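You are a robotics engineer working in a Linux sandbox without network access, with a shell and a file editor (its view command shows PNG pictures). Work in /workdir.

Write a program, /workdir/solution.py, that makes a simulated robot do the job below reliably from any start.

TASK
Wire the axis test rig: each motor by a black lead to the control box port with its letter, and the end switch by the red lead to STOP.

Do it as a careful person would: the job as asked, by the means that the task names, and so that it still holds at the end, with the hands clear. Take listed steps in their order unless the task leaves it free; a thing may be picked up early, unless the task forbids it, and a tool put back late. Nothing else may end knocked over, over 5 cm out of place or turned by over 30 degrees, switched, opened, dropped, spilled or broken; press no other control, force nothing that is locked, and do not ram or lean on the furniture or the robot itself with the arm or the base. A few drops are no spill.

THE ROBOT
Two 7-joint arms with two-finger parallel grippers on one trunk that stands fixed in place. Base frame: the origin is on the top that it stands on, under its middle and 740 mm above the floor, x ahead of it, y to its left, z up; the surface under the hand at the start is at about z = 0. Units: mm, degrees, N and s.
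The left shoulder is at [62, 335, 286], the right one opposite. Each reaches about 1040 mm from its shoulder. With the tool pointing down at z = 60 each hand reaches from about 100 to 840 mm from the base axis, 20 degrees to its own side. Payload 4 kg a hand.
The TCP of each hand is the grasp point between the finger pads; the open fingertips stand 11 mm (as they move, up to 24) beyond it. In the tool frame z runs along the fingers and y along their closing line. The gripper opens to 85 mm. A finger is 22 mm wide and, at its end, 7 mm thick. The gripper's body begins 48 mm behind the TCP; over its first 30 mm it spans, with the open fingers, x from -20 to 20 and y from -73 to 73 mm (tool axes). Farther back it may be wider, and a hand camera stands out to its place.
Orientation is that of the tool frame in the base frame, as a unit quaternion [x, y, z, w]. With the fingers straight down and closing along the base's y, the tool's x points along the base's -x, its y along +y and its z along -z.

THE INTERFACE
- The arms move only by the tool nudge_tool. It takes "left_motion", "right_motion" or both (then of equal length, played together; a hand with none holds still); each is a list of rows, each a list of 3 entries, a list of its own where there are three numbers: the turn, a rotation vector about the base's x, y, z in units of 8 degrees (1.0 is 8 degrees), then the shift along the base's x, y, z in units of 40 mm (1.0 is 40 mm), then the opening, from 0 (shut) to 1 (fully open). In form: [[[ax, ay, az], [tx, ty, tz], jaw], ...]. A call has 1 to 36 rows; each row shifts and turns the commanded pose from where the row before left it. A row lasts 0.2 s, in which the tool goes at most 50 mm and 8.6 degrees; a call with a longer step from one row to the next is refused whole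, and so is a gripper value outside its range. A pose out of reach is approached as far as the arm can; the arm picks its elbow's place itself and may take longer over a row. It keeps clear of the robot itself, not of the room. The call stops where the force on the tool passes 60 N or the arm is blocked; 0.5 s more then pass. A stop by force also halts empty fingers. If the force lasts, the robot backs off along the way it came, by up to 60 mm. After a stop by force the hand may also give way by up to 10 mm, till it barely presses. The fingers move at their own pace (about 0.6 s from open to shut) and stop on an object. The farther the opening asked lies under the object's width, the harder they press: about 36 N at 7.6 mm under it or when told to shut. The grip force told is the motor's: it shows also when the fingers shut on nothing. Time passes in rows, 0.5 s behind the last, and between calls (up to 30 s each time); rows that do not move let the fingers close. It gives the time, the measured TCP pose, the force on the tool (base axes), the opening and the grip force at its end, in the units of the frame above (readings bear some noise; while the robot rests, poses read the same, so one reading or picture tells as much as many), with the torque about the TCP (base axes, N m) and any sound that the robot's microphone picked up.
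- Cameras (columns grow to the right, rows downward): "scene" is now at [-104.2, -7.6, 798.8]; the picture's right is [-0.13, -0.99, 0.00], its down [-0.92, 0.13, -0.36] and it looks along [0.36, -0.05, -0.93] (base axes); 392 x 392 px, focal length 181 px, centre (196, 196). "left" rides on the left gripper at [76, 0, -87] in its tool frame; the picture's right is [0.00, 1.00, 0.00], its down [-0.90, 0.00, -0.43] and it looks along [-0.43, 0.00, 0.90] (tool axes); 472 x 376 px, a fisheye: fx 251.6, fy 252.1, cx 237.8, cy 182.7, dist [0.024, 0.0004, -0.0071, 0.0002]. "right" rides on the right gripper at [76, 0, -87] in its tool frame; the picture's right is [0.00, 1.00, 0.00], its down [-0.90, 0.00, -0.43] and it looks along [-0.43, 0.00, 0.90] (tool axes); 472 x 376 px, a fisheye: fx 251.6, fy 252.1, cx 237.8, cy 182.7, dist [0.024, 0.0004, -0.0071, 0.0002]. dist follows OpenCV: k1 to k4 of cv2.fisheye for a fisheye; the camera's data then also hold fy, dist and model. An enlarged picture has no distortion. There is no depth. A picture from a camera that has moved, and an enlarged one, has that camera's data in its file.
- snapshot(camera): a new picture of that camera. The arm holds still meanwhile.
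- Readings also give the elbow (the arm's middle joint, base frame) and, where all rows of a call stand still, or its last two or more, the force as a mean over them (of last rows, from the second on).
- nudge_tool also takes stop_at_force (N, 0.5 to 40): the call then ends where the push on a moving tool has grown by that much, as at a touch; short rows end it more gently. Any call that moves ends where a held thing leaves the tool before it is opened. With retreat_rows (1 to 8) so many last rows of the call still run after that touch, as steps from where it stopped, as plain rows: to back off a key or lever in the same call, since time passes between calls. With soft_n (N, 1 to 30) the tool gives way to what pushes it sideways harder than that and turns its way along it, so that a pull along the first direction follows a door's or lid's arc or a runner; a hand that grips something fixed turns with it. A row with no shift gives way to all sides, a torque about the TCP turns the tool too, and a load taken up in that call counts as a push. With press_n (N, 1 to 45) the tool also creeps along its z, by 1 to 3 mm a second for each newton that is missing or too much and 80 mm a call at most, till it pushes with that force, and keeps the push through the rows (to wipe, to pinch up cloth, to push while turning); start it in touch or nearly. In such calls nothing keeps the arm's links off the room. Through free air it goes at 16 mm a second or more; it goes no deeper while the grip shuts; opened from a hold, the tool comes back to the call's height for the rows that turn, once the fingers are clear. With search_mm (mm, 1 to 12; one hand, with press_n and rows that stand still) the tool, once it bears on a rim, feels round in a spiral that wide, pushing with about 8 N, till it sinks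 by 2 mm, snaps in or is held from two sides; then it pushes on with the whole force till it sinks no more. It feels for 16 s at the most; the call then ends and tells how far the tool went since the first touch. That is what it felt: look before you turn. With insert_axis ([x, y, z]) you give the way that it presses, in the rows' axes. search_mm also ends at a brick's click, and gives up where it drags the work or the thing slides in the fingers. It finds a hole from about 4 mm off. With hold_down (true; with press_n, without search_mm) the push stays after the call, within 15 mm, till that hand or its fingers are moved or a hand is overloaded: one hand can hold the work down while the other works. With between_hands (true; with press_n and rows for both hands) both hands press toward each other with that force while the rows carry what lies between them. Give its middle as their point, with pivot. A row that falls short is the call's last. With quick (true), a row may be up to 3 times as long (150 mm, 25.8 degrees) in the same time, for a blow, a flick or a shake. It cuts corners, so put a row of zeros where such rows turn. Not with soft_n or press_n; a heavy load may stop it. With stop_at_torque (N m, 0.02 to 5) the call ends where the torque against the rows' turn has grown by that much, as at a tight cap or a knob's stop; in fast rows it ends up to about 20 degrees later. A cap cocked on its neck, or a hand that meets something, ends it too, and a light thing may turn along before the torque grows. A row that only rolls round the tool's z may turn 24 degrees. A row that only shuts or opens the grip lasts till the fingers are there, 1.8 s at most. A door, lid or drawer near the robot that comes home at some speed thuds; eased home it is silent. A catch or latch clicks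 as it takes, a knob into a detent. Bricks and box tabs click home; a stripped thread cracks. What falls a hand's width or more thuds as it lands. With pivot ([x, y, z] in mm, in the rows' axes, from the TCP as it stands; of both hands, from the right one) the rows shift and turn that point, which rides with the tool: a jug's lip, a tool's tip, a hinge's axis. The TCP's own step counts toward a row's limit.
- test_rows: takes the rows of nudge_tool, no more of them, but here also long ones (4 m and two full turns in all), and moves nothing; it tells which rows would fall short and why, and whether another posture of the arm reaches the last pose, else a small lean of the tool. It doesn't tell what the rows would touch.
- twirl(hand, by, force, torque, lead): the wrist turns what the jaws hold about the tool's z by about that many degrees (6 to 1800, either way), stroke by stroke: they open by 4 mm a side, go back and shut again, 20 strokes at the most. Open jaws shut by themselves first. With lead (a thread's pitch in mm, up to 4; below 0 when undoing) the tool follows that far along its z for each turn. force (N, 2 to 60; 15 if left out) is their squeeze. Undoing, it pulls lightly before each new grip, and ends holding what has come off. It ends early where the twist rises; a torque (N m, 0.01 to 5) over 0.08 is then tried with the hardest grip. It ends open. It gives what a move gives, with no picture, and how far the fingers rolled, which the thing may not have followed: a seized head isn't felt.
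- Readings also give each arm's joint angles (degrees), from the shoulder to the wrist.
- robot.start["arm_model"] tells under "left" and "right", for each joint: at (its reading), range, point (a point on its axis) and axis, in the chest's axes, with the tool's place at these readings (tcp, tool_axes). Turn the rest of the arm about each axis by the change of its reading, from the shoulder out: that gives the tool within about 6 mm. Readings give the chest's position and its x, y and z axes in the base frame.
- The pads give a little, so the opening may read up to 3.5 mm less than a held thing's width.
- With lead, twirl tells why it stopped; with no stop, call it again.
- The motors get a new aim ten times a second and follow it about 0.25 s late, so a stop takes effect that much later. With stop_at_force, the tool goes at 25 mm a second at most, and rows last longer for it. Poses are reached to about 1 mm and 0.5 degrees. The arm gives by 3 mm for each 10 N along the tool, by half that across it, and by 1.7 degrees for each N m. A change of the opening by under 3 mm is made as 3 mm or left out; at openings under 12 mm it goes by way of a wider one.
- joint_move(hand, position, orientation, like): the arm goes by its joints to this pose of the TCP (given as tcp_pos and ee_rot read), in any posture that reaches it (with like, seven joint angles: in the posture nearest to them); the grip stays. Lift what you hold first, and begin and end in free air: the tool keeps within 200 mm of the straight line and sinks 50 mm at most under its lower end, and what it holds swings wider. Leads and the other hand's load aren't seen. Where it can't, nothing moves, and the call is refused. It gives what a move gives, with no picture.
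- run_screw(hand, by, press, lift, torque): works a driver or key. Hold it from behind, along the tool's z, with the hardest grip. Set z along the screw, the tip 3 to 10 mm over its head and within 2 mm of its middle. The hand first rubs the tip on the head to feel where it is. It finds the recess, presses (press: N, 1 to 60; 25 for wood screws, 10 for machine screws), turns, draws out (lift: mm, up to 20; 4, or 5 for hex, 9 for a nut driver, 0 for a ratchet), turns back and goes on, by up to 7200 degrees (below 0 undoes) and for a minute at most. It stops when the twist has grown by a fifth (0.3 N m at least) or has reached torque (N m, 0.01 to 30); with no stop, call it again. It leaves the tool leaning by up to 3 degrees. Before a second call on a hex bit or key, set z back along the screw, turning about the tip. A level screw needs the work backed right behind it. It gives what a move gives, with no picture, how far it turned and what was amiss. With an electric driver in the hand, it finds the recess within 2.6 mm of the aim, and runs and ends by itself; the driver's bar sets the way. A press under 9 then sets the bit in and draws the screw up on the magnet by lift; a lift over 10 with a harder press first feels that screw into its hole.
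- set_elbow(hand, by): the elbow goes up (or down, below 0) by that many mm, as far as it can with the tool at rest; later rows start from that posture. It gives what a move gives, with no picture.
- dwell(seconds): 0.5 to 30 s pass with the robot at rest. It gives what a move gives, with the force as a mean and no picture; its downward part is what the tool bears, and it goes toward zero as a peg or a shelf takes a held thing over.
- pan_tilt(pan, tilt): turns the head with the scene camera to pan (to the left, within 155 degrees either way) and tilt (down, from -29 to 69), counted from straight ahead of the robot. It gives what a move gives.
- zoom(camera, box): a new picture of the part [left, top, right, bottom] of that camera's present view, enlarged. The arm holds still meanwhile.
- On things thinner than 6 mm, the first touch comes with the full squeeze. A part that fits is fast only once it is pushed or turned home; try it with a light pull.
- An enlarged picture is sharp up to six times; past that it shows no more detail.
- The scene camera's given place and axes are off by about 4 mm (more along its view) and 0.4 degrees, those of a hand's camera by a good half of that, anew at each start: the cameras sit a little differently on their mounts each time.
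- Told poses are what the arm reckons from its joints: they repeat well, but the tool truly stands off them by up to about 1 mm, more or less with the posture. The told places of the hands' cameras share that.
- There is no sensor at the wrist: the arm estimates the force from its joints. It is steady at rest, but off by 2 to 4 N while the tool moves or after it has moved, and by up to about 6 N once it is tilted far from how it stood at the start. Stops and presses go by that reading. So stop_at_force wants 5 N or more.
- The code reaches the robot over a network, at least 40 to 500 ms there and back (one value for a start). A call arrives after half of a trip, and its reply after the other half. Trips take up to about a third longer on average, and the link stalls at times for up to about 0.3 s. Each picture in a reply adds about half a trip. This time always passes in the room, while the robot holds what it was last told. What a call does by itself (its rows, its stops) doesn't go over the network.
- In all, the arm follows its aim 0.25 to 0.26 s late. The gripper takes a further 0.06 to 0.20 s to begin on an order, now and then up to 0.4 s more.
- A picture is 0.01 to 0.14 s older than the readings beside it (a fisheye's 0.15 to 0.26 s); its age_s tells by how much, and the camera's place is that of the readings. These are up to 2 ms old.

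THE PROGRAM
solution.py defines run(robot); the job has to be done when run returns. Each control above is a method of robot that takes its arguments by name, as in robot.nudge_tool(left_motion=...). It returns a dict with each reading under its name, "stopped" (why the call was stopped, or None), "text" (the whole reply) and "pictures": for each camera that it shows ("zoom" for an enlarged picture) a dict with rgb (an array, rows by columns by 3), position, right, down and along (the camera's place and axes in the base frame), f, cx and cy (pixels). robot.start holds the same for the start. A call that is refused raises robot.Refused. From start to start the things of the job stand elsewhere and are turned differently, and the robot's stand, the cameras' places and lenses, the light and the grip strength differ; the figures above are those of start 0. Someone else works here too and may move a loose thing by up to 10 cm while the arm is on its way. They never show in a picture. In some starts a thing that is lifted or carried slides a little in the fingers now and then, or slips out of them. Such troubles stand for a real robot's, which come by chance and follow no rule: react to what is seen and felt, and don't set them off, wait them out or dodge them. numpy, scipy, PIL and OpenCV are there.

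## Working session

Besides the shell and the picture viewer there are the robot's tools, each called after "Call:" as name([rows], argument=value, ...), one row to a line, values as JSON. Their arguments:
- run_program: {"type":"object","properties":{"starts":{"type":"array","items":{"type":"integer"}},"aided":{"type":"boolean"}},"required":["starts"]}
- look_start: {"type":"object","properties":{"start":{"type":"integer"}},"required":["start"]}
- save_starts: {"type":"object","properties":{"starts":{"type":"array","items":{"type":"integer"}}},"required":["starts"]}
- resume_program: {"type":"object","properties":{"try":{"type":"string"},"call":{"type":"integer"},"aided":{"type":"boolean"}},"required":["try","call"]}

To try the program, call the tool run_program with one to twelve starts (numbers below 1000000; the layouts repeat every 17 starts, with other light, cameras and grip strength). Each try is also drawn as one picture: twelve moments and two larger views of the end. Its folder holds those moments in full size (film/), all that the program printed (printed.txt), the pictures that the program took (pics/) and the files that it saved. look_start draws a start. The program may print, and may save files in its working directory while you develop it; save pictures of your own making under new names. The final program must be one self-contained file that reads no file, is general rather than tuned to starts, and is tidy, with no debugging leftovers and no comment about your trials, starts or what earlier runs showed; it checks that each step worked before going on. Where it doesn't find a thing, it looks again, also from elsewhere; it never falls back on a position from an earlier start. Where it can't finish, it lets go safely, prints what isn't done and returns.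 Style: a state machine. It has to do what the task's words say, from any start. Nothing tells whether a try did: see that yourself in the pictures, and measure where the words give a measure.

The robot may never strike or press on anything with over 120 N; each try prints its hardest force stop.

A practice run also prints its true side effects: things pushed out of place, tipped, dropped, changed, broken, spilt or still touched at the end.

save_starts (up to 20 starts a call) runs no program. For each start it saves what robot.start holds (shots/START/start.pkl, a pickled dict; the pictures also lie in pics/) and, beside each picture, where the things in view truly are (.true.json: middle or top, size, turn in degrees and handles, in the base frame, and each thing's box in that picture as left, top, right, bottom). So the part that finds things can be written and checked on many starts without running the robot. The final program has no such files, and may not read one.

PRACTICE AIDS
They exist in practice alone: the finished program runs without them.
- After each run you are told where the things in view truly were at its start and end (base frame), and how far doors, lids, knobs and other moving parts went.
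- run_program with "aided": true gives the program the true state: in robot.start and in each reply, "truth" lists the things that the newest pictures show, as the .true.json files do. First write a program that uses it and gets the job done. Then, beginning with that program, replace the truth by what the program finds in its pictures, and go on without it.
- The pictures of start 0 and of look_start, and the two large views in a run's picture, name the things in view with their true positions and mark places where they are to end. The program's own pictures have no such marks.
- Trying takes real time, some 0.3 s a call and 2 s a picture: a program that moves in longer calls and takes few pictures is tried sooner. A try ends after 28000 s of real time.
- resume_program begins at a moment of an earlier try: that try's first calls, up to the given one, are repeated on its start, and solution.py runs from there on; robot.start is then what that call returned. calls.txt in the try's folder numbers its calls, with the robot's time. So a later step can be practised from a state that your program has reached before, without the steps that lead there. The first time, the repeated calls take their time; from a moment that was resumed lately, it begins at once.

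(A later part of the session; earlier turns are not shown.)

```bash
cd /workdir; cat src/30_motion.py src/40_camera.py src/45_topview.py
```

```text
# ---------------------------------------------------------------- moving

TRAVEL_HEIGHT = 280  # over the arches of plugged leads
ROOM_X = (-190, 720)  # no link goes farther back or ahead than this
OPENING = 85.0
GUARD = 9  # N: more than this on a moving hand means that it has met or caught something


class Setback(Exception):
    """A step did not work; the state machine decides how to go on."""


class Mover:
    """Plans and makes the arms' motions, and keeps the latest readings."""

    def __init__(self, robot):
        self.robot, self.now = robot, robot.start
        chest = np.array(self.now["chest position"])
        self.arms = {h: Arm(self.now["arm_model"][h], chest) for h in HANDS}
        self.jaw = {h: 1.0 for h in HANDS}
        self.post = [(step(middle), np.array(half)) for middle, half in POST]
        self.things = []
        self.still = True
        self.snaps = self.pops = 0  # how many plugs have been heard to go home, and to come out

    def tool(self, hand):
        T = step(self.now[hand + "_tcp_pos"])
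        T[:3, :3] = Rotation.from_quat(self.now[hand + "_ee_rot"]).as_matrix()
        return T

    def joints(self, hand):
        return np.radians([self.now[hand + "_joint angles"]])

    def width(self, hand):
        return self.now[hand + "_gripper_width"]

    def force(self, hand):
        return np.array(self.now[hand + "_force"])

    def balls(self, hand):
        return self.arms[hand].balls(self.joints(hand))

    # -- judging

    def clearance(self, hand, q, other):
        """The least gap of each posture to the table, the room, the things and the robot."""
        arm = self.arms[hand]
        balls = arm.balls(q)
        links = len(ARM_BALLS)
        floor = np.r_[np.full(links, 90), np.full(len(HAND_BALLS), -10)]
        gap = np.minimum.reduce([balls[..., 2] - floor, balls[..., 0] - ROOM_X[0], ROOM_X[1] - balls[..., 0]]
                                + [box_distance(T, half, balls) for T, half in self.post + self.things])
        own = np.concatenate([np.tile(arm.column, (len(q), 1, 1)), balls[:, :3]], 1)
        for part, against, radii in ((slice(links, None), own, [48, 48, 48, 65, 50, 50]), (slice(None), other, RADII),
                                     (slice(None), self.arms[OTHER[hand]].column[None], 48)):
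            apart = norm(balls[:, part, None] - against[:, None], axis=-1) - radii
            gap[:, part] = np.minimum(gap[:, part], apart.min(-1))
        return (gap - RADII).min(1)

    def ease(self, hand, q, miss, other):
        """From 0 to 1 for postures that will do, the more the freer; below 0 for the others."""
        arm = self.arms[hand]
        worst = np.minimum(self.clearance(hand, q, other) / 40, (arm.slack(q) - 2) / 20)
        return np.where(miss < 5, np.minimum(worst, 1), -1)

    def trace(self, hand, q, paths, other=None, grace=0):
        """Follows one path from each posture, forgiving some want of room at its first steps.

        Gives the last postures and the paths' ease."""
        other = self.balls(OTHER[hand]) if other is None else other
        other = np.broadcast_to(other, (len(q),) + other.shape[1:])
        q, ease = q.copy(), np.ones(len(q))
        for k in range(paths.shape[1]):
            live = np.flatnonzero(ease > 0)
            if len(live):
                q[live], miss = self.arms[hand].solve(q[live], paths[live, k], 4)
                gone = norm((paths[live, k] - paths[live, 0])[:, :3, 3], axis=1)
                here = self.ease(hand, q[live], miss, other[live]) + grace * (miss < 5) * (gone < 120)
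                ease[live] = np.minimum(ease[live], here)
        return q, ease

    def try_out(self, hand, paths):
        """Traces paths from where the arm stands, be that a tight place."""
        q = self.joints(hand)
        grace = max(0, 0.15 - self.ease(hand, q, 0, self.balls(OTHER[hand]))[0])
        return self.trace(hand, np.repeat(q, len(paths), 0), paths, grace=grace)

    def postures(self, hand, paths, other=None):
        """For each path the best posture to begin it in, the posture at its end, and its worth."""
        arm = self.arms[hand]
        count = len(paths)
        seeds = np.concatenate([arm.seeds(paths[:, 0]), np.tile(self.joints(hand), (count, 1, 1))], 1)
        which = np.repeat(np.arange(count), seeds.shape[1])
        begin, _ = arm.solve(seeds.reshape(-1, 7), paths[which, 0], 22)
        end, ease = self.trace(hand, begin, paths[which], None if other is None else other[which])
        way = np.abs(begin - self.joints(hand)).max(1)
        worth = np.where(ease > 0, 2 + ease - 0.05 * way - (oddness(begin) + oddness(end)) / 2, -1)
        worth = worth.reshape(count, -1)
        best = worth.argmax(1) + seeds.shape[1] * np.arange(count)
        return begin[best], end[best], worth.max(1)

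    def rows(self, hand, path, speed=46):
        rows, last = [], self.tool(hand)
        for T in path:
            turn, shift = turn_between(last, T), T[:3, 3] - last[:3, 3]
            n = int(max(1, np.ceil(norm(shift) / speed), np.ceil(norm(turn) / 8.4)))
            rows += [[(turn / n / 8).tolist(), (shift / n / 40).tolist(), self.jaw[hand]]] * n
            last = T
        return rows

    def in_reach(self, hand, path):
        """Asks the robot whether the arm, as it stands, can follow the path."""
        keep = np.unique(np.linspace(len(path) - 1, 0, min(len(path), 36)).round().astype(int))
        path = np.concatenate([[self.tool(hand)], path[keep]])
        rows = [[(turn_between(A, B) / 8).tolist(), ((B - A)[:3, 3] / 40).tolist(), self.jaw[hand]]
                for A, B in zip(path, path[1:])]
        return "fall short" not in self.robot.test_rows(**{hand + "_motion": rows})["text"]

    # -- acting

    def note(self, reply, still=False):
        self.now, self.still = reply, still
        heard = "".join(line for line in reply["text"].splitlines() if line.startswith("heard"))
        self.snaps += heard.count("snap")
        self.pops += heard.count("pop")

    def send(self, hand, rows, **options):
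        self.note(self.robot.nudge_tool(**{hand + "_motion": rows}, **options))

    def rest(self):
        """Lets the arms come fully to rest."""
        if not self.still:
            self.note(self.robot.dwell(seconds=0.5), still=True)

    def attempt(self, hand, path, speed=46, guard=None):
        """Moves through the poses, stopping at a touch of the guard's force; tells whether it arrived."""
        rows = self.rows(hand, path, speed)
        for k in range(0, len(rows), 36):
            self.send(hand, rows[k:k + 36], **({"stop_at_force": guard} if guard else {}))
            if self.now["stopped"]:
                return False
        tool = self.tool(hand)
        return norm((path[-1] - tool)[:3, 3]) < 5 and norm(turn_between(path[-1], tool)) < 3

    def follow(self, hand, path, speed=46, guard=None):
        if not self.attempt(hand, path, speed, guard):
            raise Setback(f"the {hand} arm did not arrive ({self.now['stopped'] or 'out of reach'})")

    def retrace(self, hand, path):
        """Goes back along a path from the nearest of its poses."""
        nearest = norm((path - self.tool(hand))[:, :3, 3], axis=1).argmin()
        self.attempt(hand, path[nearest::-1], 25, GUARD)

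    def settle(self, hand, goal):
        """Takes out what is left of the way to a pose."""
        tool = self.tool(hand)
        if norm((goal - tool)[:3, 3]) > 0.6 or norm(turn_between(tool, goal)) > 0.7:
            self.follow(hand, [goal])

    def freest(self, hand, goals):
        """The first of these poses that the arm can go straight to, or else the freest."""
        paths = np.array([blend(self.tool(hand), goal, 4) for goal in goals])
        _, ease = self.try_out(hand, paths)
        order = np.argsort(-np.minimum(ease, 0.1), kind="stable")
        return goals[next((k for k in order[:4] if self.in_reach(hand, paths[k])), order[0])]

    def set_jaw(self, hand, width):
        self.jaw[hand] = float(min(width / OPENING, 1))
        self.send(hand, [[[0, 0, 0], [0, 0, 0], self.jaw[hand]]])

    def ways_up(self, T):
        """Poses at the height for travel that a hand might rise to, the plainest first."""
        ways = [UP, -T[:3, 2]] + [UP + slant * heading(a) for slant in (0.25, 0.5) for a in range(0, 360, 45)]
        return [moved(T, way / way[2] * max(0, TRAVEL_HEIGHT - T[2, 3])) for way in ways if way[2] > 0.3]

    def way_up(self, hand, T, q):
        """The first of them that is free from this posture, and the posture there."""
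        tops = self.ways_up(T)
        q, ease = self.trace(hand, np.tile(q, (len(tops), 1)), np.array([blend(T, top, 4) for top in tops]))
        best = np.minimum(ease, 0.25).argmax()
        return tops[best], q[best]

    def swing(self, hand, goal, posture):
        """Goes to a pose by the arm's joints."""
        try:
            self.note(self.robot.joint_move(
                hand=hand, position=goal[:3, 3].tolist(), like=np.degrees(posture).tolist(),
                orientation=Rotation.from_matrix(goal[:3, :3]).as_quat().tolist()))
        except self.robot.Refused as why:
            raise Setback(f"no way for the {hand} arm: {why}")

    def reach(self, hand, goal, posture):
        """Brings an empty hand to a pose, over the things on the table, in about that posture."""
        start = self.tool(hand)
        top, like = self.way_up(hand, goal, posture)
        near = norm((goal - start)[:3, 3]) < 130 and norm(turn_between(start, goal)) < 100
        corners = [start, goal] if near else [start, self.way_up(hand, start, self.joints(hand))[0], top, goal]
        for long_way in (False, True):
            path = route(corners, long_way)
            end, ease = self.try_out(hand, path[None])
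            if ease[0] > 0.05 and np.abs(end - posture).max() < 0.7 and self.in_reach(hand, path):
                return self.follow(hand, path)
        if not self.back_off(hand):
            raise Setback(f"the {hand} hand has caught on something")
        self.swing(hand, top, like)
        if norm((goal - self.tool(hand))[:3, 3]) > 3:
            self.follow(hand, [goal])

    def back_off(self, hand, guard=GUARD):
        """Raises a hand to the height for travel; tells whether it got there without catching on anything."""
        start = self.tool(hand)
        if start[2, 3] > TRAVEL_HEIGHT - 5:
            return True
        return self.attempt(hand, [self.freest(hand, self.ways_up(start))], 5, guard) or not self.now["stopped"]

    def best_way(self, hand, options, counts, judge):
        """Of ways from the present pose, given as worth and corners, the best that the arm can follow."""
        paths = np.array([sketch(corners, counts) for _, corners in options])
        _, ease = self.try_out(hand, paths)
        worth = ease + [worth for worth, _ in options] + judge(paths)
        for k in np.argsort(-worth + 99 * (ease <= 0))[:min(5, np.sum(ease > 0))]:
            if self.in_reach(hand, route(options[k][1])):
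                return options[k][1]
        raise Setback(f"there is no place that the {hand} arm can get to")

    def go_to_one(self, hand, paths, bonus=0):
        """Brings an empty hand to the beginning of the best path that it can follow; gives its number."""
        begin, _, worth = self.postures(hand, paths)
        worth = np.where(worth > 0, worth + bonus, -np.inf)
        for k in np.argsort(-worth)[:min(4, np.isfinite(worth).sum())]:
            try:
                self.reach(hand, paths[k, 0], begin[k])
            except Setback as why:
                print(why)
                continue
            if paths.shape[1] == 1 or self.in_reach(hand, paths[k, 1:]):
                return k
        raise Setback(f"the {hand} arm has no posture for this")

    def unwind(self, hand):
        """Brings an arm with something hanging from its hand into a plain posture, at its present height."""
        spots = np.array([pose((430, SIDE[hand] * 200, self.tool(hand)[2, 3]), -UP, heading(a))
                          for a in range(0, 360, 45)])
        begin, _, worth = self.postures(hand, spots[:, None])
        self.swing(hand, spots[worth.argmax()], begin[worth.argmax()])

    def park(self, hand):
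        """Takes a hand aside, out of the other's way and out of the head's view."""
        side = SIDE[hand]
        tool = self.tool(hand)
        if side * tool[1, 3] < 470 or tool[2, 3] < 300:
            spots = [pose((380, side * 500, 340), -UP, heading(a)) for a in range(0, 360, 45)]
            self.go_to_one(hand, np.array(spots)[:, None])
        if self.jaw[hand] < 1:
            self.set_jaw(hand, OPENING)


def route(corners, long_way=False):
    """A path through poses, in steps that the arm takes in one row each; turns may go the long way."""
    parts = []
    for A, B in zip(corners, corners[1:]):
        turn = norm(turn_between(A, B))
        around = long_way and turn > 60
        count = max(norm((B - A)[:3, 3]) / 45, (380 - turn if around else turn) / 8)
        if count > 0.02:
            parts.append(blend(A, B, int(np.ceil(count)), around))
    return np.concatenate(parts) if parts else corners[-1][None]


def sketch(corners, counts, long_way=False):
    """A path through poses in a fixed number of steps."""
    return np.concatenate([corners[0][None]] + [
        blend(A, B, count, long_way and norm(turn_between(A, B)) > 60)
        for A, B, count in zip(corners, corners[1:], counts)])


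# ---------------------------------------------------------------- pictures

CAMERA_IN_TOOL = pose((75.7, 0, -87.1), (-0.43, 0, 0.903), (0, 1, 0))


def camera_pose(camera, data, mover):
    """A hand's camera is placed by its tool, so that the two always agree."""
    if camera in HANDS:
        return mover.tool(camera) @ CAMERA_IN_TOOL
    return pose(data["position"], data["along"], data["right"])


class Picture:
    """An undistorted picture with its camera's pose (x right, y down, z along)."""

    def __init__(self, camera, data, fixes, mover):
        self.camera, self.fixes = camera, fixes
        self.rgb = data["rgb"].astype(np.float32)
        self.told = camera_pose(camera, data, mover)
        self.f, self.middle = data["f"], np.array([data["cx"], data["cy"]]) - 0.5
        self.balls = np.concatenate([mover.balls(hand)[0] for hand in HANDS])
        self.fingers = [box for hand in HANDS for box in finger_boxes(mover.tool(hand), mover.width(hand))]

    @property
    def pose(self):
        return self.told @ self.fixes[self.camera]

    @property
    def eye(self):
        return self.pose[:3, 3]

    def project(self, points, T=None):
        T = self.pose if T is None else T
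        local = (np.asarray(points, float) - T[:3, 3]) @ T[:3, :3]
        return self.f * local[..., :2] / np.maximum(local[..., 2:], 1) + self.middle

    def ray(self, pixel):
        return unit(self.pose[:3, :3] @ np.r_[(np.asarray(pixel) - self.middle) / self.f, 1])

    def sees(self, points, margin=2, boxes=()):
        """Which points are within the frame, and neither behind a finger nor behind one of the boxes."""
        uv = self.project(points)
        seen = ((uv >= margin) & (uv < np.array(self.rgb.shape[1::-1]) - 1 - margin)).all(-1)
        for T, half in [*self.fingers, *boxes]:
            seen &= ~hidden_by(T, half, self.eye, points)
        return seen

    def sample(self, points, image=None):
        """The picture's values at a grid of points."""
        uv = self.project(points).astype(np.float32)
        return cv2.remap(self.rgb if image is None else image, uv, None, cv2.INTER_LINEAR,
                         borderMode=cv2.BORDER_REPLICATE)


def hidden_by(T, half, eye, points):
    """Which points lie behind a box, seen from the eye."""
    origin = (eye - T[:3, 3]) @ T[:3, :3]
    ray = (np.asarray(points) - eye) @ T[:3, :3]
    ray = np.where(np.abs(ray) < 1e-9, 1e-9, ray)
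    a, b = (-half - origin) / ray, (half - origin) / ray
    enter = np.maximum.reduce(list(np.moveaxis(np.minimum(a, b), -1, 0)))
    leave = np.minimum.reduce(list(np.moveaxis(np.maximum(a, b), -1, 0)))
    return (enter < leave) & (enter < 1) & (leave > 0)


def finger_reach(width):
    """How far the fingertips stand beyond the TCP at this opening."""
    return 23.6 - 12.6 * (max(width, 0) / OPENING) ** 2.6


def finger_boxes(tool, width):
    """Boxes round the fingers and the links behind them."""
    tip = finger_reach(width)
    return [(tool @ step((0, side * (width / 2 + y), tip - z)), np.array(half))
            for side in (-1, 1)
            for y, z, half in ((3.5, 19, (11, 3.5, 19)), (9, 24, (8, 6, 17)), (14, 62, (20, 17, 24)))]


def grid(T, half_x, half_y, pitch):
    """Points on the x-y plane of pose T: columns along x, rows along y."""
    x, y = np.meshgrid(np.arange(-half_x, half_x + pitch / 2, pitch), np.arange(-half_y, half_y + pitch / 2, pitch))
    return apply(T, np.stack([x, y, 0 * x], -1))


class Eyes:
    """Takes enlarged pictures, and holds what has been learnt about the cameras' mounts."""

    def __init__(self, robot, mover):
        self.robot, self.mover = robot, mover
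        self.lenses = dict(robot.start["pictures"])
        self.fixes = {camera: np.eye(4) for camera in self.lenses}

    def pixels(self, camera, points):
        """Where points are in a camera's plain picture."""
        lens = self.lenses[camera]
        local = apply(inv(camera_pose(camera, lens, self.mover) @ self.fixes[camera]), points)
        off = np.maximum(norm(local[:, :2], axis=1), 1e-6)
        angle = np.arctan2(off, local[:, 2])
        if lens.get("model") == "fisheye":
            radius = angle * np.polyval([*lens["dist"][::-1], 1], angle ** 2)
        else:
            radius = np.tan(np.minimum(angle, 1.4))
        return lens["f"] * (radius / off)[:, None] * local[:, :2] + [lens["cx"], lens["cy"]]

    def take(self, camera, middle, radius):
        """An enlarged picture of what is within that radius of a point."""
        self.mover.rest()
        size = np.array(self.lenses[camera]["rgb"].shape[1::-1])
        uv = self.pixels(camera, np.array([middle + radius * heading(a) for a in range(0, 360, 30)]))
        half = np.clip(np.ptp(uv, axis=0).max() / 2, size.max() / 12, size.min() / 2)
        centre = np.clip((uv.min(0) + uv.max(0)) / 2, half, size - half)
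        box = np.clip(np.r_[centre - half, centre + half], 0, np.r_[size, size])
        reply = self.robot.zoom(camera=camera, box=box.tolist())
        return Picture(camera, reply["pictures"]["zoom"], self.fixes, self.mover)


def view_pose(target, distance, yaw, lean, aside=0):
    """A tool pose whose camera has the target in clear view.

    With lean 0 the fingers point down; with more, they swing away under the camera."""
    T = pose((0, 0, 0), -UP, heading(yaw)) @ step(turn=(aside, 0, 0)) @ step(turn=(0, lean, 0))
    return moved(T, target - apply(T, CAMERA_IN_TOOL[:3, 3] + distance * unit((-0.25, 0, 1))))


# ---------------------------------------------------------------- views from above

TABLE_MIDDLE, TABLE_HALF = np.array([240.0, 0, 0]), (410, 620)


def ramp(value, low, high):
    return np.clip((value - low) / (high - low), 0, 1)


def disc(diameter):
    return cv2.getStructuringElement(cv2.MORPH_ELLIPSE, (int(diameter) | 1,) * 2)


def redness(rgb):
    """High for red, also under glare; low for orange, wood and grey."""
    r, g, b = np.moveaxis(rgb, -1, 0)
    return (r - g - 1.5 * np.maximum(g - b, 0)) / (r + 20)


class TopView:
    """Pictures laid onto a level plane, and how much each cell looks white, red and black."""

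    def __init__(self, pictures, middle, half, pitch, boxes=()):
        self.points = grid(step(middle), *half, pitch)
        self.pitch = pitch
        self.rgb = np.zeros(self.points.shape, np.float32)
        nearest = np.full(self.points.shape[:2], np.inf)
        for picture in pictures:
            off = np.abs(picture.project(self.points) / picture.rgb.shape[1::-1] - 0.5).max(-1)
            better = (off < nearest) & (off < 0.495)
            better[better] = picture.sees(self.points[better], boxes=boxes)
            self.rgb[better], nearest[better] = picture.sample(self.points)[better], off[better]
        self.seen = np.isfinite(nearest)
        self.rgb[~self.seen] = np.median(self.rgb[self.seen], axis=0) if self.seen.any() else 0
        smooth = cv2.GaussianBlur(self.rgb, (0, 0), 0.7 / pitch)
        r, _, b = smooth.transpose(2, 0, 1) + 8
        ground = cv2.medianBlur(smooth[..., 2].astype(np.uint8), min(int(70 / pitch) | 1, 255)) + 8.0
        self.marks = {
            "white": ramp(b / ground, 1.2, 1.5) * ramp(b / r, 0.52, 0.64),
            "red": ramp(redness(smooth), 0.17, 0.35),
            "black": ramp(1 - r / cv2.morphologyEx(r, cv2.MORPH_CLOSE, disc(12 / pitch)), 0.15, 0.4)}

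    def at(self, image, points):
        """The values of an image of this view under the points."""
        cells = (np.asarray(points)[..., :2] - self.points[0, 0, :2]) / self.pitch
        return ndimage.map_coordinates(image, [cells[..., 1], cells[..., 0]], order=1)


def peaks(image, apart, least):
    """Rows and columns of an image's local maxima, the highest first."""
    rows, columns = np.nonzero((image >= cv2.dilate(image, disc(2 * apart))) & (image > least))
    found = []
    for k in np.argsort(-image[rows, columns]):
        if all(np.hypot(rows[k] - r, columns[k] - c) > apart for r, c in found):
            found.append((rows[k], columns[k]))
    return found
```

```bash
cd /workdir; cat src/55_plug.py src/57_held.py src/65_table.py
```

```text
# ---------------------------------------------------------------- plugs
# A plug's frame lies in the front face of its body; z points to the tip and y along the wide side.

BODY, TONGUE, BOOT = 20.0, 8.0, 9.0  # lengths
THICK = 11.0
WIDE = {"white": 16.0, "red": 13.0}
CORD_COLOUR = {"white": "black", "red": "red"}


@dataclass(eq=False)
class Plug:
    colour: str
    pose: np.ndarray
    score: float = 0.0

    @property
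    def middle(self):
        return apply(self.pose, (0, 0, -BODY / 2))

    def lies_like(self, other):
        return norm(self.middle - other.middle) < 9 and abs(self.pose[:3, 2] @ other.pose[:3, 2]) > 0.85


def find_plugs(view, colour, least=0.35):
    """The plugs in a view of the table, the surest first: patches of their shape with a boot and a cord."""
    cells = int(24 / view.pitch)
    x, y = np.meshgrid(*[np.arange(-cells, cells + 1) * view.pitch] * 2)
    solid = cv2.morphologyEx(view.marks[colour], cv2.MORPH_OPEN, disc(6.5 / view.pitch))
    best, yaws = np.zeros((2,) + view.seen.shape, np.float32)
    for yaw in range(0, 360, 10):
        c, s, _ = heading(yaw)
        along, across = x * c + y * s - BODY / 2, np.abs(y * c - x * s)
        inside = (along > 1 - BODY) & (along < TONGUE - 2) & (across < np.where(along < 0, 5.5, 3))
        around = (along > -BODY - 7) & (along < TONGUE + 6) & (across < 15) & (
            (across > 11) | (along > TONGUE + 3) | (along < -BODY - 3))
        boot = (along > -BODY - BOOT) & (along < -BODY - 3) & (across < 2.5)
        score = cv2.filter2D((solid + view.marks[colour]) / 2, -1, inside / inside.sum() - around / around.sum())
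        score *= 0.4 + 0.6 * cv2.filter2D(view.marks["black"], -1, boot / boot.sum())
        yaws[score > best] = yaw
        best = np.maximum(best, score)
    cord = cv2.dilate(view.marks[CORD_COLOUR[colour]], disc(3 / view.pitch))
    fan = np.array([[0, np.sin(a), -np.cos(a)] for a in np.radians(np.arange(-60, 61, 10))])
    trails = fan[:, None] * np.arange(3, 25, 2)[:, None] - [0, 0, BODY + BOOT]
    found = []
    for cell in peaks(best, 13 / view.pitch, least):
        T = pose(view.points[cell], heading(yaws[cell]), UP) @ step((0, 0, BODY / 2))
        found.append(Plug(colour, T, best[cell] * (0.5 + 0.5 * view.at(cord, apply(T, trails)).mean(1).max())))
    return sorted(found, key=lambda plug: -plug.score)


def plug_boxes(colour):
    """Body, tongue and boot: middle, half size and the radius of their edges."""
    wide = WIDE[colour]
    return [(np.array(middle), np.array(half), radius) for middle, half, radius in (
        ((0, 0, -BODY / 2), (THICK / 2, wide / 2, BODY / 2), 1.2),
        ((0, 0, TONGUE / 2), (2.5, wide / 2 - 2, TONGUE / 2), 0.8),
        ((0, 0, -BODY - BOOT / 2), (3.5, 3.5, BOOT / 2), 0))]


def outline(picture, T, colour):
    """Points on the outline that a plug at pose T has in a picture, and their outward normals."""
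    boxes = plug_boxes(colour)
    eye = apply(inv(T), picture.eye)
    points, normals = [], []
    for middle, half, radius in boxes[:2]:
        for axis, corner in itertools.product(range(3), itertools.product((-1, 1), repeat=2)):
            along, out = np.eye(3)[axis], np.insert(corner, axis, 0)
            edge = middle + out * (half - radius)
            normal = unit(np.cross(along, edge - eye))
            normal *= np.sign(normal @ out)
            if (normal * out).min() < -1e-9:
                continue
            row = edge + radius * normal + np.linspace(-1, 1, int(1.5 * half[axis]))[:, None] * along * (half - 1.4)
            beyond = eye + 2 * (row + 0.8 * normal - eye)
            row = row[~np.any([hidden_by(step(m), h - r / 2, eye, beyond) for m, h, r in boxes], axis=0)]
            points.append(row)
            normals.append(np.tile(normal, (len(row), 1)))
    points, normals = apply(T, np.concatenate(points)), np.concatenate(normals) @ T[:3, :3].T
    free = picture.sees(points + 1.5 * normals) & picture.sees(points - 1.5 * normals)
    return points[free], normals[free]


def plug_chance(picture, points, normals):
    """For each pixel, how much more its colour is found within an outline than round it."""
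    bins = np.minimum(np.sqrt(picture.rgb / 255) * 40, 39).astype(np.uint8)
    counts = []
    for offsets in (-np.arange(0.6, 4, 0.4), np.arange(1, 8, 0.5)):
        spots = points[:, None] + offsets[:, None] * normals[:, None]
        colours = picture.sample(spots, bins)[picture.sees(spots)]
        count = np.histogramdd(colours, bins=40, range=[(0, 40)] * 3)[0]
        counts.append(ndimage.gaussian_filter(count, 0.8) / max(len(colours), 1) + 1e-7)
    chance = counts[0] / (counts[0] + counts[1] + 2e-6)
    return chance[bins[..., 0], bins[..., 1], bins[..., 2]].astype(np.float32)


def edge_gaps(picture, chance, points, normals, reach):
    """How far out from each outline point the plug's colour ends, and whether it ends clearly."""
    offsets = np.linspace(-reach, reach, 41)
    spots = points[:, None] + offsets[:, None] * normals[:, None]
    total = np.cumsum((picture.sample(spots, chance) - 0.5) * picture.sees(spots), axis=1)
    return offsets[total.argmax(1)] + reach / 40, np.minimum(total.max(1), total.max(1) - total[:, -1]) > 1.5


def fit_plug(pictures, colour, guess, spread, reach=4.0):
    """Fits a plug's outline to pictures; the spread tells how far off the guess may be (mm and degrees).

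    The pose holds for the first picture: each other one may be a little out of place, and any may show
    the outline a little swollen. The score is the share of the outline found in the worst picture."""
    count = len(pictures)
    stiff = np.r_[spread, 0.01, 0.01, 0.01, 0.2, [0.6, 0.6, 0.6, 0.2] * (count - 1)] ** -2.0
    state = np.zeros(6 + 4 * count)
    for k, reach in enumerate(np.geomspace(reach, 1.5, 9)):
        T = guess @ step(state[:3], state[3:6])
        slips = state[6:].reshape(count, 4)
        outlines = [outline(picture, moved(T, slip[:3]), colour) for picture, slip in zip(pictures, slips)]
        if min(len(points) for points, _ in outlines) < 6:
            return Plug(colour, guess)
        if k % 3 == 0:
            chances = [plug_chance(picture, *line) for picture, line in zip(pictures, outlines)]
        rows, gaps, shares = [], [], []
        for j, (points, normals) in enumerate(outlines):
            gap, clear = edge_gaps(pictures[j], chances[j], points, normals, reach)
            gap -= slips[j, 3]
            row = np.zeros((len(gap), len(state)))
            row[:, :6] = np.c_[normals @ guess[:3, :3],
                               np.radians(np.cross(points - T[:3, 3], normals)) @ guess[:3, :3]]
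            row[:, 6 + 4 * j:10 + 4 * j] = np.c_[normals, np.ones(len(gap))]
            rows.append(row[clear])
            gaps.append(gap[clear])
            shares.append(np.mean(clear & (np.abs(gap) < 0.6)))
        rows, gaps = np.concatenate(rows), np.concatenate(gaps)
        change = np.zeros(len(state))
        for _ in range(4):
            weighted = rows.T / (1 + ((rows @ change - gaps) / (reach / 4)) ** 2)
            change = np.linalg.solve(weighted @ rows + np.diag(stiff), weighted @ gaps - stiff * state)
        state += change
    return Plug(colour, guess @ step(state[:3], state[3:6]), min(shares))


def set_down(plug, eye):
    """Moves a plug that nearly touches the table along the line of sight until it does."""
    lowest = min(apply(plug.pose, middle)[2] - np.abs(plug.pose[2, :3]) @ (half - radius) - radius
                 for middle, half, radius in plug_boxes(plug.colour)[:2])
    sight = plug.middle - eye
    return Plug(plug.colour, moved(plug.pose, -sight / sight[2] * lowest * (lowest < 6)), plug.score)


def spot_plug(picture, plug):
    """The plug as one close picture shows it, or None if it isn't about where it was."""
    view = TopView([picture], plug.middle, (60, 60), 0.8)
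    near = [other for other in find_plugs(view, plug.colour, 0.15) if norm(other.middle - plug.middle) < 35]
    return max(near, key=lambda other: other.score - norm(other.middle - plug.middle) / 60, default=None)


def measure_plug(pictures, spotted):
    """The full pose of a lying plug from pictures of it and what each alone shows."""
    rays = [(picture.eye, unit(plug.middle - picture.eye)) for picture, plug in zip(pictures, spotted)]
    across = [np.eye(3) - np.outer(ray, ray) for _, ray in rays]
    middle = np.linalg.solve(sum(across) + 0.01 * np.eye(3),
                             sum(A @ eye for A, (eye, _) in zip(across, rays)) + 0.01 * spotted[0].middle)
    level = pose(middle, sum(plug.pose[:3, 2] for plug in spotted), UP)
    best = Plug(spotted[0].colour, level)
    for yaw, pitch, roll in itertools.product((0, 180, 90, 270), (0, 30, -30), (0, 90, 45, -45)):
        if best.score > (0.6 if yaw else 0.85):
            break
        guess = level @ step(turn=(yaw, 0, 0)) @ step(turn=(0, pitch, 0)) @ step((0, 0, BODY / 2), (0, 0, roll))
        fit = fit_plug(pictures, best.colour, guess, (5, 5, 5, 20, 20, 20))
        fit.score -= 0.2 * (yaw > 0)
        best = max(best, fit, key=lambda plug: plug.score)
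    return set_down(best, pictures[0].eye)


# ---------------------------------------------------------------- a plug in the fingers
# A plug's grip frame is its own frame, rolled so that y lies along the fingers' closing line.

RIBS = (-10, -13, -16)  # along the body's wide faces
BOOT_RADIUS = 3.8


class HeldShape:
    """The edges of a plug between two fingers, in its grip frame, and how well pictures show them."""

    def __init__(self, colour, roll):
        self.tint = {"white": (0.3, 0.3, 0.4), "red": (1.4, -1, 0)}[colour]
        order = [1, 0, 2] if roll else [0, 1, 2]
        (x, y, _), (tx, ty, _), _ = (half[order] for _, half, _ in plug_boxes(colour))
        self.solids = [(step((0, 0, -BODY / 2)), np.array([x, y, BODY / 2]) - 0.3),
                       (step((0, 0, TONGUE / 2 - 0.7)), np.array([tx, ty, TONGUE / 2 - 0.7]) - 0.1),
                       (step((0, 0, -BODY - BOOT / 2)), np.array([2.8, 2.8, BOOT / 2]))]
        # Each edge: its ends, the way out, its radius, its weight, and the side that has the plug's colour.
        edges = []
        for s in (-1, 1):
            for z, end in ((-1.2, 1), (1.2 - BODY, -1)):
                edges.append(((s * (x - 1.2), 1.5 - y, z), (s * (x - 1.2), y - 1.5, z), (s, 0, end), 1.2, 1, 1))
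            edges += [((s * (tx - .8), 1 - ty, TONGUE), (s * (tx - .8), ty - 1, TONGUE), (s, 0, 1), 0, 1, 1),
                      ((s * tx, 1 - ty, 0), (s * tx, ty - 1, 0), (s, 0, 1), 0, 0.5, 0)]
            edges += [((s * x, -3.5, z), (s * x, 3.5, z), (s, 0, 0), 0, 0.7, 0) for z in RIBS if not roll]
            for t in (-1, 1):
                corner = s * (x - 1.2), t * (y - 1.4)
                edges += [((*corner, -2), (*corner, 2 - BODY), (s, t, 0), 1.2, 0.3, 1),
                          ((s * tx, t * ty, 1), (s * tx, t * ty, TONGUE - 2), (s, t, 0), 0, 0.3, 1)]
        rows = [[*point, *unit(np.subtract(b, a)), *out, *rest]
                for a, b, out, *rest in edges for point in np.linspace(a, b, 6)]
        rows += [[BOOT_RADIUS * c, BOOT_RADIUS * s, -BODY, -s, c, 0, c, s, -1, 0, 1, -1]
                 for c, s, _ in map(heading, range(0, 360, 20))]
        self.lines = np.split(np.array(rows), [3, 6, 9, 10, 11], 1)
        self.face = np.array([[x, t * (y - 2), z] for z in (-2, -5, -8, -11.5, -14.5, -18) for t in (-1, 0, 1)])
        self.boot = np.array([[0, t, z] for t in (-1, 1) for z in (-26, -28)])

    def maps(self, picture, distance, blur):
        """Two images: how clearly an edge runs through each pixel, whatever its contrast (xx, xy and yy
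        parts); and which way the plug's colour grows there (x and y), with that colour's strength."""
        mm = picture.f / distance
        logs = cv2.GaussianBlur(np.log(picture.rgb + 15), (0, 0), 0.17 * mm)
        tint = logs @ self.tint
        dy, dx = np.gradient(np.dstack([logs, tint, tint]) * mm, axis=(0, 1))
        edges = np.dstack([(dx * dx).mean(-1), (dx * dy).mean(-1), (dy * dy).mean(-1)])
        power = cv2.dilate(edges[..., :1] + edges[..., 2:], disc(1.4 * mm))[..., None] + 0.06 ** 2
        slope = np.dstack([dx[..., 3], dy[..., 3]]) * np.hypot(dx[..., 3:4], dy[..., 3:4])
        return [cv2.GaussianBlur(np.float32(image), (0, 0), blur * mm)
                for image in (edges / power, np.dstack([slope / power, tint]))]

    def likeness(self, picture, maps, poses):
        """How well a picture shows the plug at each of many poses."""
        spots, along, out, radius, weight, side = self.lines
        eye = apply(inv(poses), picture.eye[None])
        normal = unit(np.cross(along, spots - eye))
        outward = (normal * out * np.where(side < 0, [1, 1, 0], 1)).sum(-1, keepdims=True)
        points = spots + radius * normal * np.clip(outward, -1, 1)
        points[..., 2:] += 0.5 * (norm(out, axis=1, keepdims=True) == 1) * np.sign(eye[..., 2:] - spots[:, 2:])
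        hidden = np.any([hidden_by(*solid, eye, spots + (radius + 0.15) * out) for solid in self.solids], axis=0)
        world = apply(poses, points)
        across = picture.project(apply(poses, points + normal * np.sign(outward))) - picture.project(world)
        u, v = np.moveaxis(unit(across), -1, 0)
        (xx, xy, yy), (x, y, _) = (np.moveaxis(picture.sample(world, image), -1, 0) for image in maps)
        wrong = np.maximum((x * u + y * v) * side[:, 0], 0) * ((np.abs(outward) > 0.99) | (side < 0))[..., 0]
        found = 1.3 * (xx * u * u + 2 * xy * u * v + yy * v * v) - 0.3 * (xx + yy) - 0.5 * wrong
        weight = weight[:, 0] * ~hidden
        face, boot = (picture.sample(apply(poses, points), maps[1])[..., 2] for points in (self.face, self.boot))
        contrast = ramp(face[:, -9:] - np.median(boot, axis=1, keepdims=True), 0.1, 0.5).mean(1)
        uneven = ramp(np.ptp(face, axis=1), 0.3, 0.9)
        return ((found - 0.05) * weight).sum(1) / (0.5 * weight.sum(1) + 25) + 0.4 * contrast - 0.15 * uneven


def fit_held(pictures, colour, roll, guess, spread):
    """The grip frame that best fits the pictures, within a spread (mm and degrees) round a guess, and its score.

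    It holds for the first picture; each other one may be a little out of place."""
    shape = HeldShape(colour, roll)
    spread = np.r_[spread, [1.8] * 3 * (len(pictures) - 1)]

    def poses(changes):
        T = np.tile(np.eye(4), (changes.shape[1], 1, 1))
        T[:, :3, :3] = Rotation.from_rotvec(changes[3:6].T, degrees=True).as_matrix()
        T[:, :3, 3] = changes[:3].T
        each = np.repeat((guess @ T)[None], len(pictures), 0)
        each[1:, :, :3, 3] += np.swapaxes(changes[6:].reshape(-1, 3, len(T)), 1, 2)
        return each

    def scores(changes):
        return np.mean([shape.likeness(*view) for view in zip(pictures, maps, poses(changes))], axis=0)

    best = np.zeros(len(spread))
    for blur, reach in ((0.5, spread), (0.15, np.minimum(spread, np.r_[1.5, 1.5, 1.5, 6, 6, 6, spread[6:] / 2]))):
        maps = [shape.maps(picture, norm(picture.eye - guess[:3, 3]), blur) for picture in pictures]
        best = optimize.differential_evolution(
            lambda changes: 0.02 * ((changes.T / spread) ** 2).sum(1) - scores(changes),
            np.c_[best - reach, best + reach], x0=best, popsize=250 // len(spread), maxiter=60, tol=0.002, seed=0,
            strategy="currenttobest1bin", recombination=0.9, mutation=(0.4, 0.9),
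            vectorized=True, updating="deferred", polish=False).x
    return poses(best[:, None])[0, 0], scores(best[:, None])[0]


def hanging_marks(picture, other, colour, distance):
    """How much each pixel looks like a plug or a red cord that the other picture of the same view lacks."""
    mm = picture.f / distance
    own, then = (cv2.GaussianBlur(p.rgb, (0, 0), 0.8) for p in (picture, other))
    if colour == "red":
        marks = ramp(redness(own), 0.17, 0.35) * ramp(redness(own) - redness(then), 0.1, 0.25)
    else:
        blue = np.log(own[..., 2] + 8)
        gain = np.minimum(cv2.morphologyEx(blue, cv2.MORPH_TOPHAT, disc(30 * mm)), blue - np.log(then[..., 2] + 8))
        marks = ramp(cv2.morphologyEx(gain, cv2.MORPH_OPEN, disc(5 * mm)), 0.1, 0.3)
    for ball, radius in zip(picture.balls, np.tile(RADII, 2)):
        along = (ball - picture.eye) @ picture.pose[:3, 2]
        size = picture.f * (radius + 10) * norm(ball - picture.eye) / max(along, 50) ** 2
        cv2.circle(marks, picture.project(ball).astype(int).tolist(), int(size), 0, -1)
    return cv2.blur(marks, (int(7 * mm) | 1,) * 2)


def measure_hang(pictures, points, colour):
    """How far the far end of a lead hangs below the point that it hangs from; 0 if it doesn't show.

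    The two pictures are of one view, with the lead moved from the first point to the second between them."""
    depths = np.arange(40, 345, 4)
    found = []
    for picture, other, point in zip(pictures, pictures[::-1], points):
        marks = hanging_marks(picture, other, colour, norm(point - 150 * UP - picture.eye))
        across = unit(np.cross(point - picture.eye, UP))
        spots = point + np.arange(-80, 81, 3)[:, None] * across - depths[:, None, None] * UP
        seen = (picture.sample(spots, marks) * picture.sees(spots, 4)).max(1)
        found.append(depths[seen >= max(0.3, 0.7 * seen.max())].max(initial=0))
    return np.mean(found) if min(found) else max(found)


# ---------------------------------------------------------------- the table

TILES = [np.array([x, y, 0.0]) for x in (30, 430) for y in (-400, 0, 400)]
SPOTS = grid(step((370, 0, 0)), 240, 320, 40).reshape(-1, 3)


class Table:
    """What lies on the table round the rig, and where there is room."""

    def __init__(self, pictures, rig, mover):
        self.view = view = TopView(pictures, TABLE_MIDDLE + 8 * UP, TABLE_HALF, 1.5, [rig.body])
        self.rig, self.mover = rig, mover
        ground = np.log(cv2.medianBlur(view.rgb.astype(np.uint8), 45) + 8.0)
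        off_rig = box_distance(*rig.body, view.points)
        mat = np.median(ground[(off_rig > 25) & (off_rig < 70) & view.seen], axis=0)
        small = np.abs(np.log(cv2.GaussianBlur(view.rgb, (0, 0), 1) + 8) - ground).max(-1) > 0.3
        foreign = (np.abs(ground - mat).max(-1) > 0.38) | ~view.seen
        self.litter = cv2.GaussianBlur(np.float32(small), (0, 0), 20 / view.pitch)
        self.margin = ndimage.distance_transform_edt(np.pad(~foreign, 1))[1:-1, 1:-1] * view.pitch

    def plugs(self, colour):
        return [plug for plug in find_plugs(self.view, colour) if plug.score > 0.45]

    def crowding(self, plug):
        """From 0 to 1: how much cord lies where the fingers would come down on a plug."""
        points = apply(plug.pose, list(itertools.product([0], (-21, -17, -13, 13, 17, 21), range(-20, 21, 3))))
        cords = np.maximum(self.view.marks["black"], self.view.marks["red"])
        return min(1, 6 * self.view.at(cords, points).mean())

    def room(self, points):
        """Up to 0 for free spots that hands can work at; the lower, the more crowded or cramped."""
        fixed = [box_distance(T, half, points + 30 * UP) - 90 for T, half in self.mover.post]
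        fixed += [norm((points - arm.column[0])[..., :2], axis=-1) - 130 for arm in self.mover.arms.values()]
        gap = np.minimum.reduce(fixed + [box_distance(*self.rig.body, points) - 25,
                                         self.view.at(self.margin, points)])
        return -np.maximum(50 - gap, 0) / 25 - 5 * self.view.at(self.litter, points)

    def drops(self, port, hang):
        """Where a hand might stand as the far plug of its lead touches the table, with worth, the best first."""
        options = list(itertools.product(range(-100, 101, 20), (0.62, 0.72, 0.82)))
        ways = np.array([step(turn=(0, 0, a))[:3, :3] @ port[:3, 1] for a, _ in options])
        spots = port[:3, 3] * [1, 1, 0] + ways * [[far * (hang + 25)] for _, far in options]
        worth = self.room(spots) + 0.5 * self.room(spots + 25 * ways) + 0.3 * self.room(spots - 40 * ways)
        worth -= [abs(a) / 250 + 1.5 * (1 - far) for a, far in options]
        picks = np.array([[grasps(Plug("white", pose(spot + 6 * UP, way, UP)), True)[0][0]]
                          for spot, way in zip(spots, ways)])
        eases = np.array([self.mover.postures(hand, picks)[2] for hand in HANDS])
        worth += (eases.max(0) - 3) + 0.1 * (eases.min(0) > 0)
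        return [(worth[k] - worth.max(), spots[k] + (hang + 25) * UP) for k in np.argsort(-worth)[:8]]

    def lay_corners(self, grip, start, anchor):
        """Ways to lay a held plug down with its lead behind it, and their worth."""
        resting = moved(grip.resting, -(grip.resting @ grip.frame)[:3, 3] * [1, 1, 0] + 1.5 * UP)
        ahead = unit(((resting @ grip.frame)[:3, 2] + 0.3 * resting[:3, 0]) * [1, 1, 0])
        turns = np.array([step(turn=(0, 0, a)) for a in range(0, 360, 30)])
        room_up = HIGH - start[2, 3] if anchor is None else anchor.reach - 40 - norm(start[:3, 3] - anchor.point)
        risen = moved(start, UP * max(0, min(room_up, (HIGH if anchor is None else 190) - start[2, 3])))
        spots, turns = np.repeat(SPOTS, len(turns), 0), np.tile(turns, (len(SPOTS), 1, 1))
        ways = turns[:, :3, :3] @ ahead
        worth = self.room(spots) + self.room(spots + 60 * ways) / 2 - norm(spots - [400, 0, 0], axis=1) / 500
        if anchor is None:
            worth += sum(self.room(spots - back * ways) for back in (60, 120, 180)) / 3 + np.abs(ways[:, 1]) / 5
        else:
            away = (spots - anchor.point) * [1, 1, 0]
            worth += 2 * np.sum(unit(away) * ways, axis=1) - 99 * (norm(away, axis=1) > anchor.reach - 25)
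            worth += norm(away, axis=1) / 100 + np.minimum(box_distance(*self.rig.body, spots), 130) / 60
        found = []
        for k in np.argsort(-worth)[:80]:
            down = moved(turns[k] @ resting, spots[k])
            over = moved(down, (HANG + 35) * UP - 170 * ways[k] if anchor is None else 130 * UP)
            above = moved(over, UP * max(0, risen[2, 3] - over[2, 3]))
            found.append((worth[k], [start, risen, above, over, moved(down, 25 * UP), down]))
        return found

    def trail_corners(self, grip, start, hang):
        """Ways to trail a crumpled lead onto the table, with the hand leaning aside, and then to pull."""
        ways = np.array([heading(SIDE[grip.hand] * a) for a in range(50, 131, 20)])
        spots, ways = np.repeat(SPOTS, len(ways), 0), np.tile(ways, (len(SPOTS), 1))
        worth = sum(self.room(spots + along * ways) for along in (-50, 0, 50, 120))
        worth -= norm((spots - [420, 0, 0]) * [1, 0.6, 0], axis=1) / 300
        found = []
        for k in np.argsort(-worth)[:80]:
            low = pose(spots[k] + 90 * ways[k] + 45 * UP, ways[k] - 1.3 * UP, UP) @ inv(grip.frame)
            over = moved(low, max(hang - 30, 30) * UP - 100 * ways[k])
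            found.append((worth[k], [start, moved(over, UP * (start - over)[2, 3]), over, low,
                                     moved(low, 290 * unit(ways[k] + 0.7 * UP))]))
        return found

    def pinches(self, picture, place, grip):
        """Tool poses that would pinch the trailed lead, and their worth: best are its far plug and far strands."""
        view = TopView([picture], place * [1, 1, 0] + 4 * UP, (150, 150), 1)
        cord = CORD_COLOUR[grip.colour]
        marks = view.marks[cord] * view.seen
        dy, dx = np.gradient(cv2.GaussianBlur(marks, (0, 0), 1))
        xx, xy, yy = (cv2.GaussianBlur(part, (0, 0), 4) for part in (dx * dx, dx * dy, dy * dy))
        across, single = np.degrees(np.arctan2(2 * xy, xx - yy)) / 2, np.hypot(2 * xy, xx - yy) / (xx + yy + 1e-3)
        found = [(view.points[cell], heading(across[cell] + 90), 0.5 * single[cell])
                 for cell in peaks(cv2.GaussianBlur(marks, (0, 0), 1.5) * (1 + 0.1 * single), 9, 0.55)]
        found += [(plug.middle, plug.pose[:3, 2], 1.5 * plug.score) for plug in find_plugs(view, grip.colour)]
        before = cv2.dilate(np.maximum(self.view.marks[cord], self.view.marks[grip.colour]), disc(7))
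        holder = np.r_[self.mover.balls(grip.hand)[0], (self.mover.tool(grip.hand) @ grip.frame)[None, :3, 3]]
        options = []
        for point, along, worth in found:
            hidden = norm(np.cross(unit(point - picture.eye), holder - picture.eye), axis=1) < np.r_[RADII + 5, 28]
            if not hidden.any() and box_distance(*self.rig.body, point) > 20:
                worth += norm((point - holder[-1])[:2]) / 100 - 3 * self.view.at(before, point[None])[0]
                options.append((worth, pose(point * [1, 1, 0], -UP, along)))
        return [(worth - abs(turn) / 100 - abs(lean) / 50,
                 T @ step(turn=(0, 0, turn + flip)) @ step(turn=(0, lean, 0)) @ step((0, 0, -FINGERTIP - abs(lean) / 7)))
                for worth, T in sorted(options, key=lambda option: -option[0])[:12]
                for turn, flip, lean in itertools.product((0, -35, 35), (0, 180), (0, -18, 18))]
```

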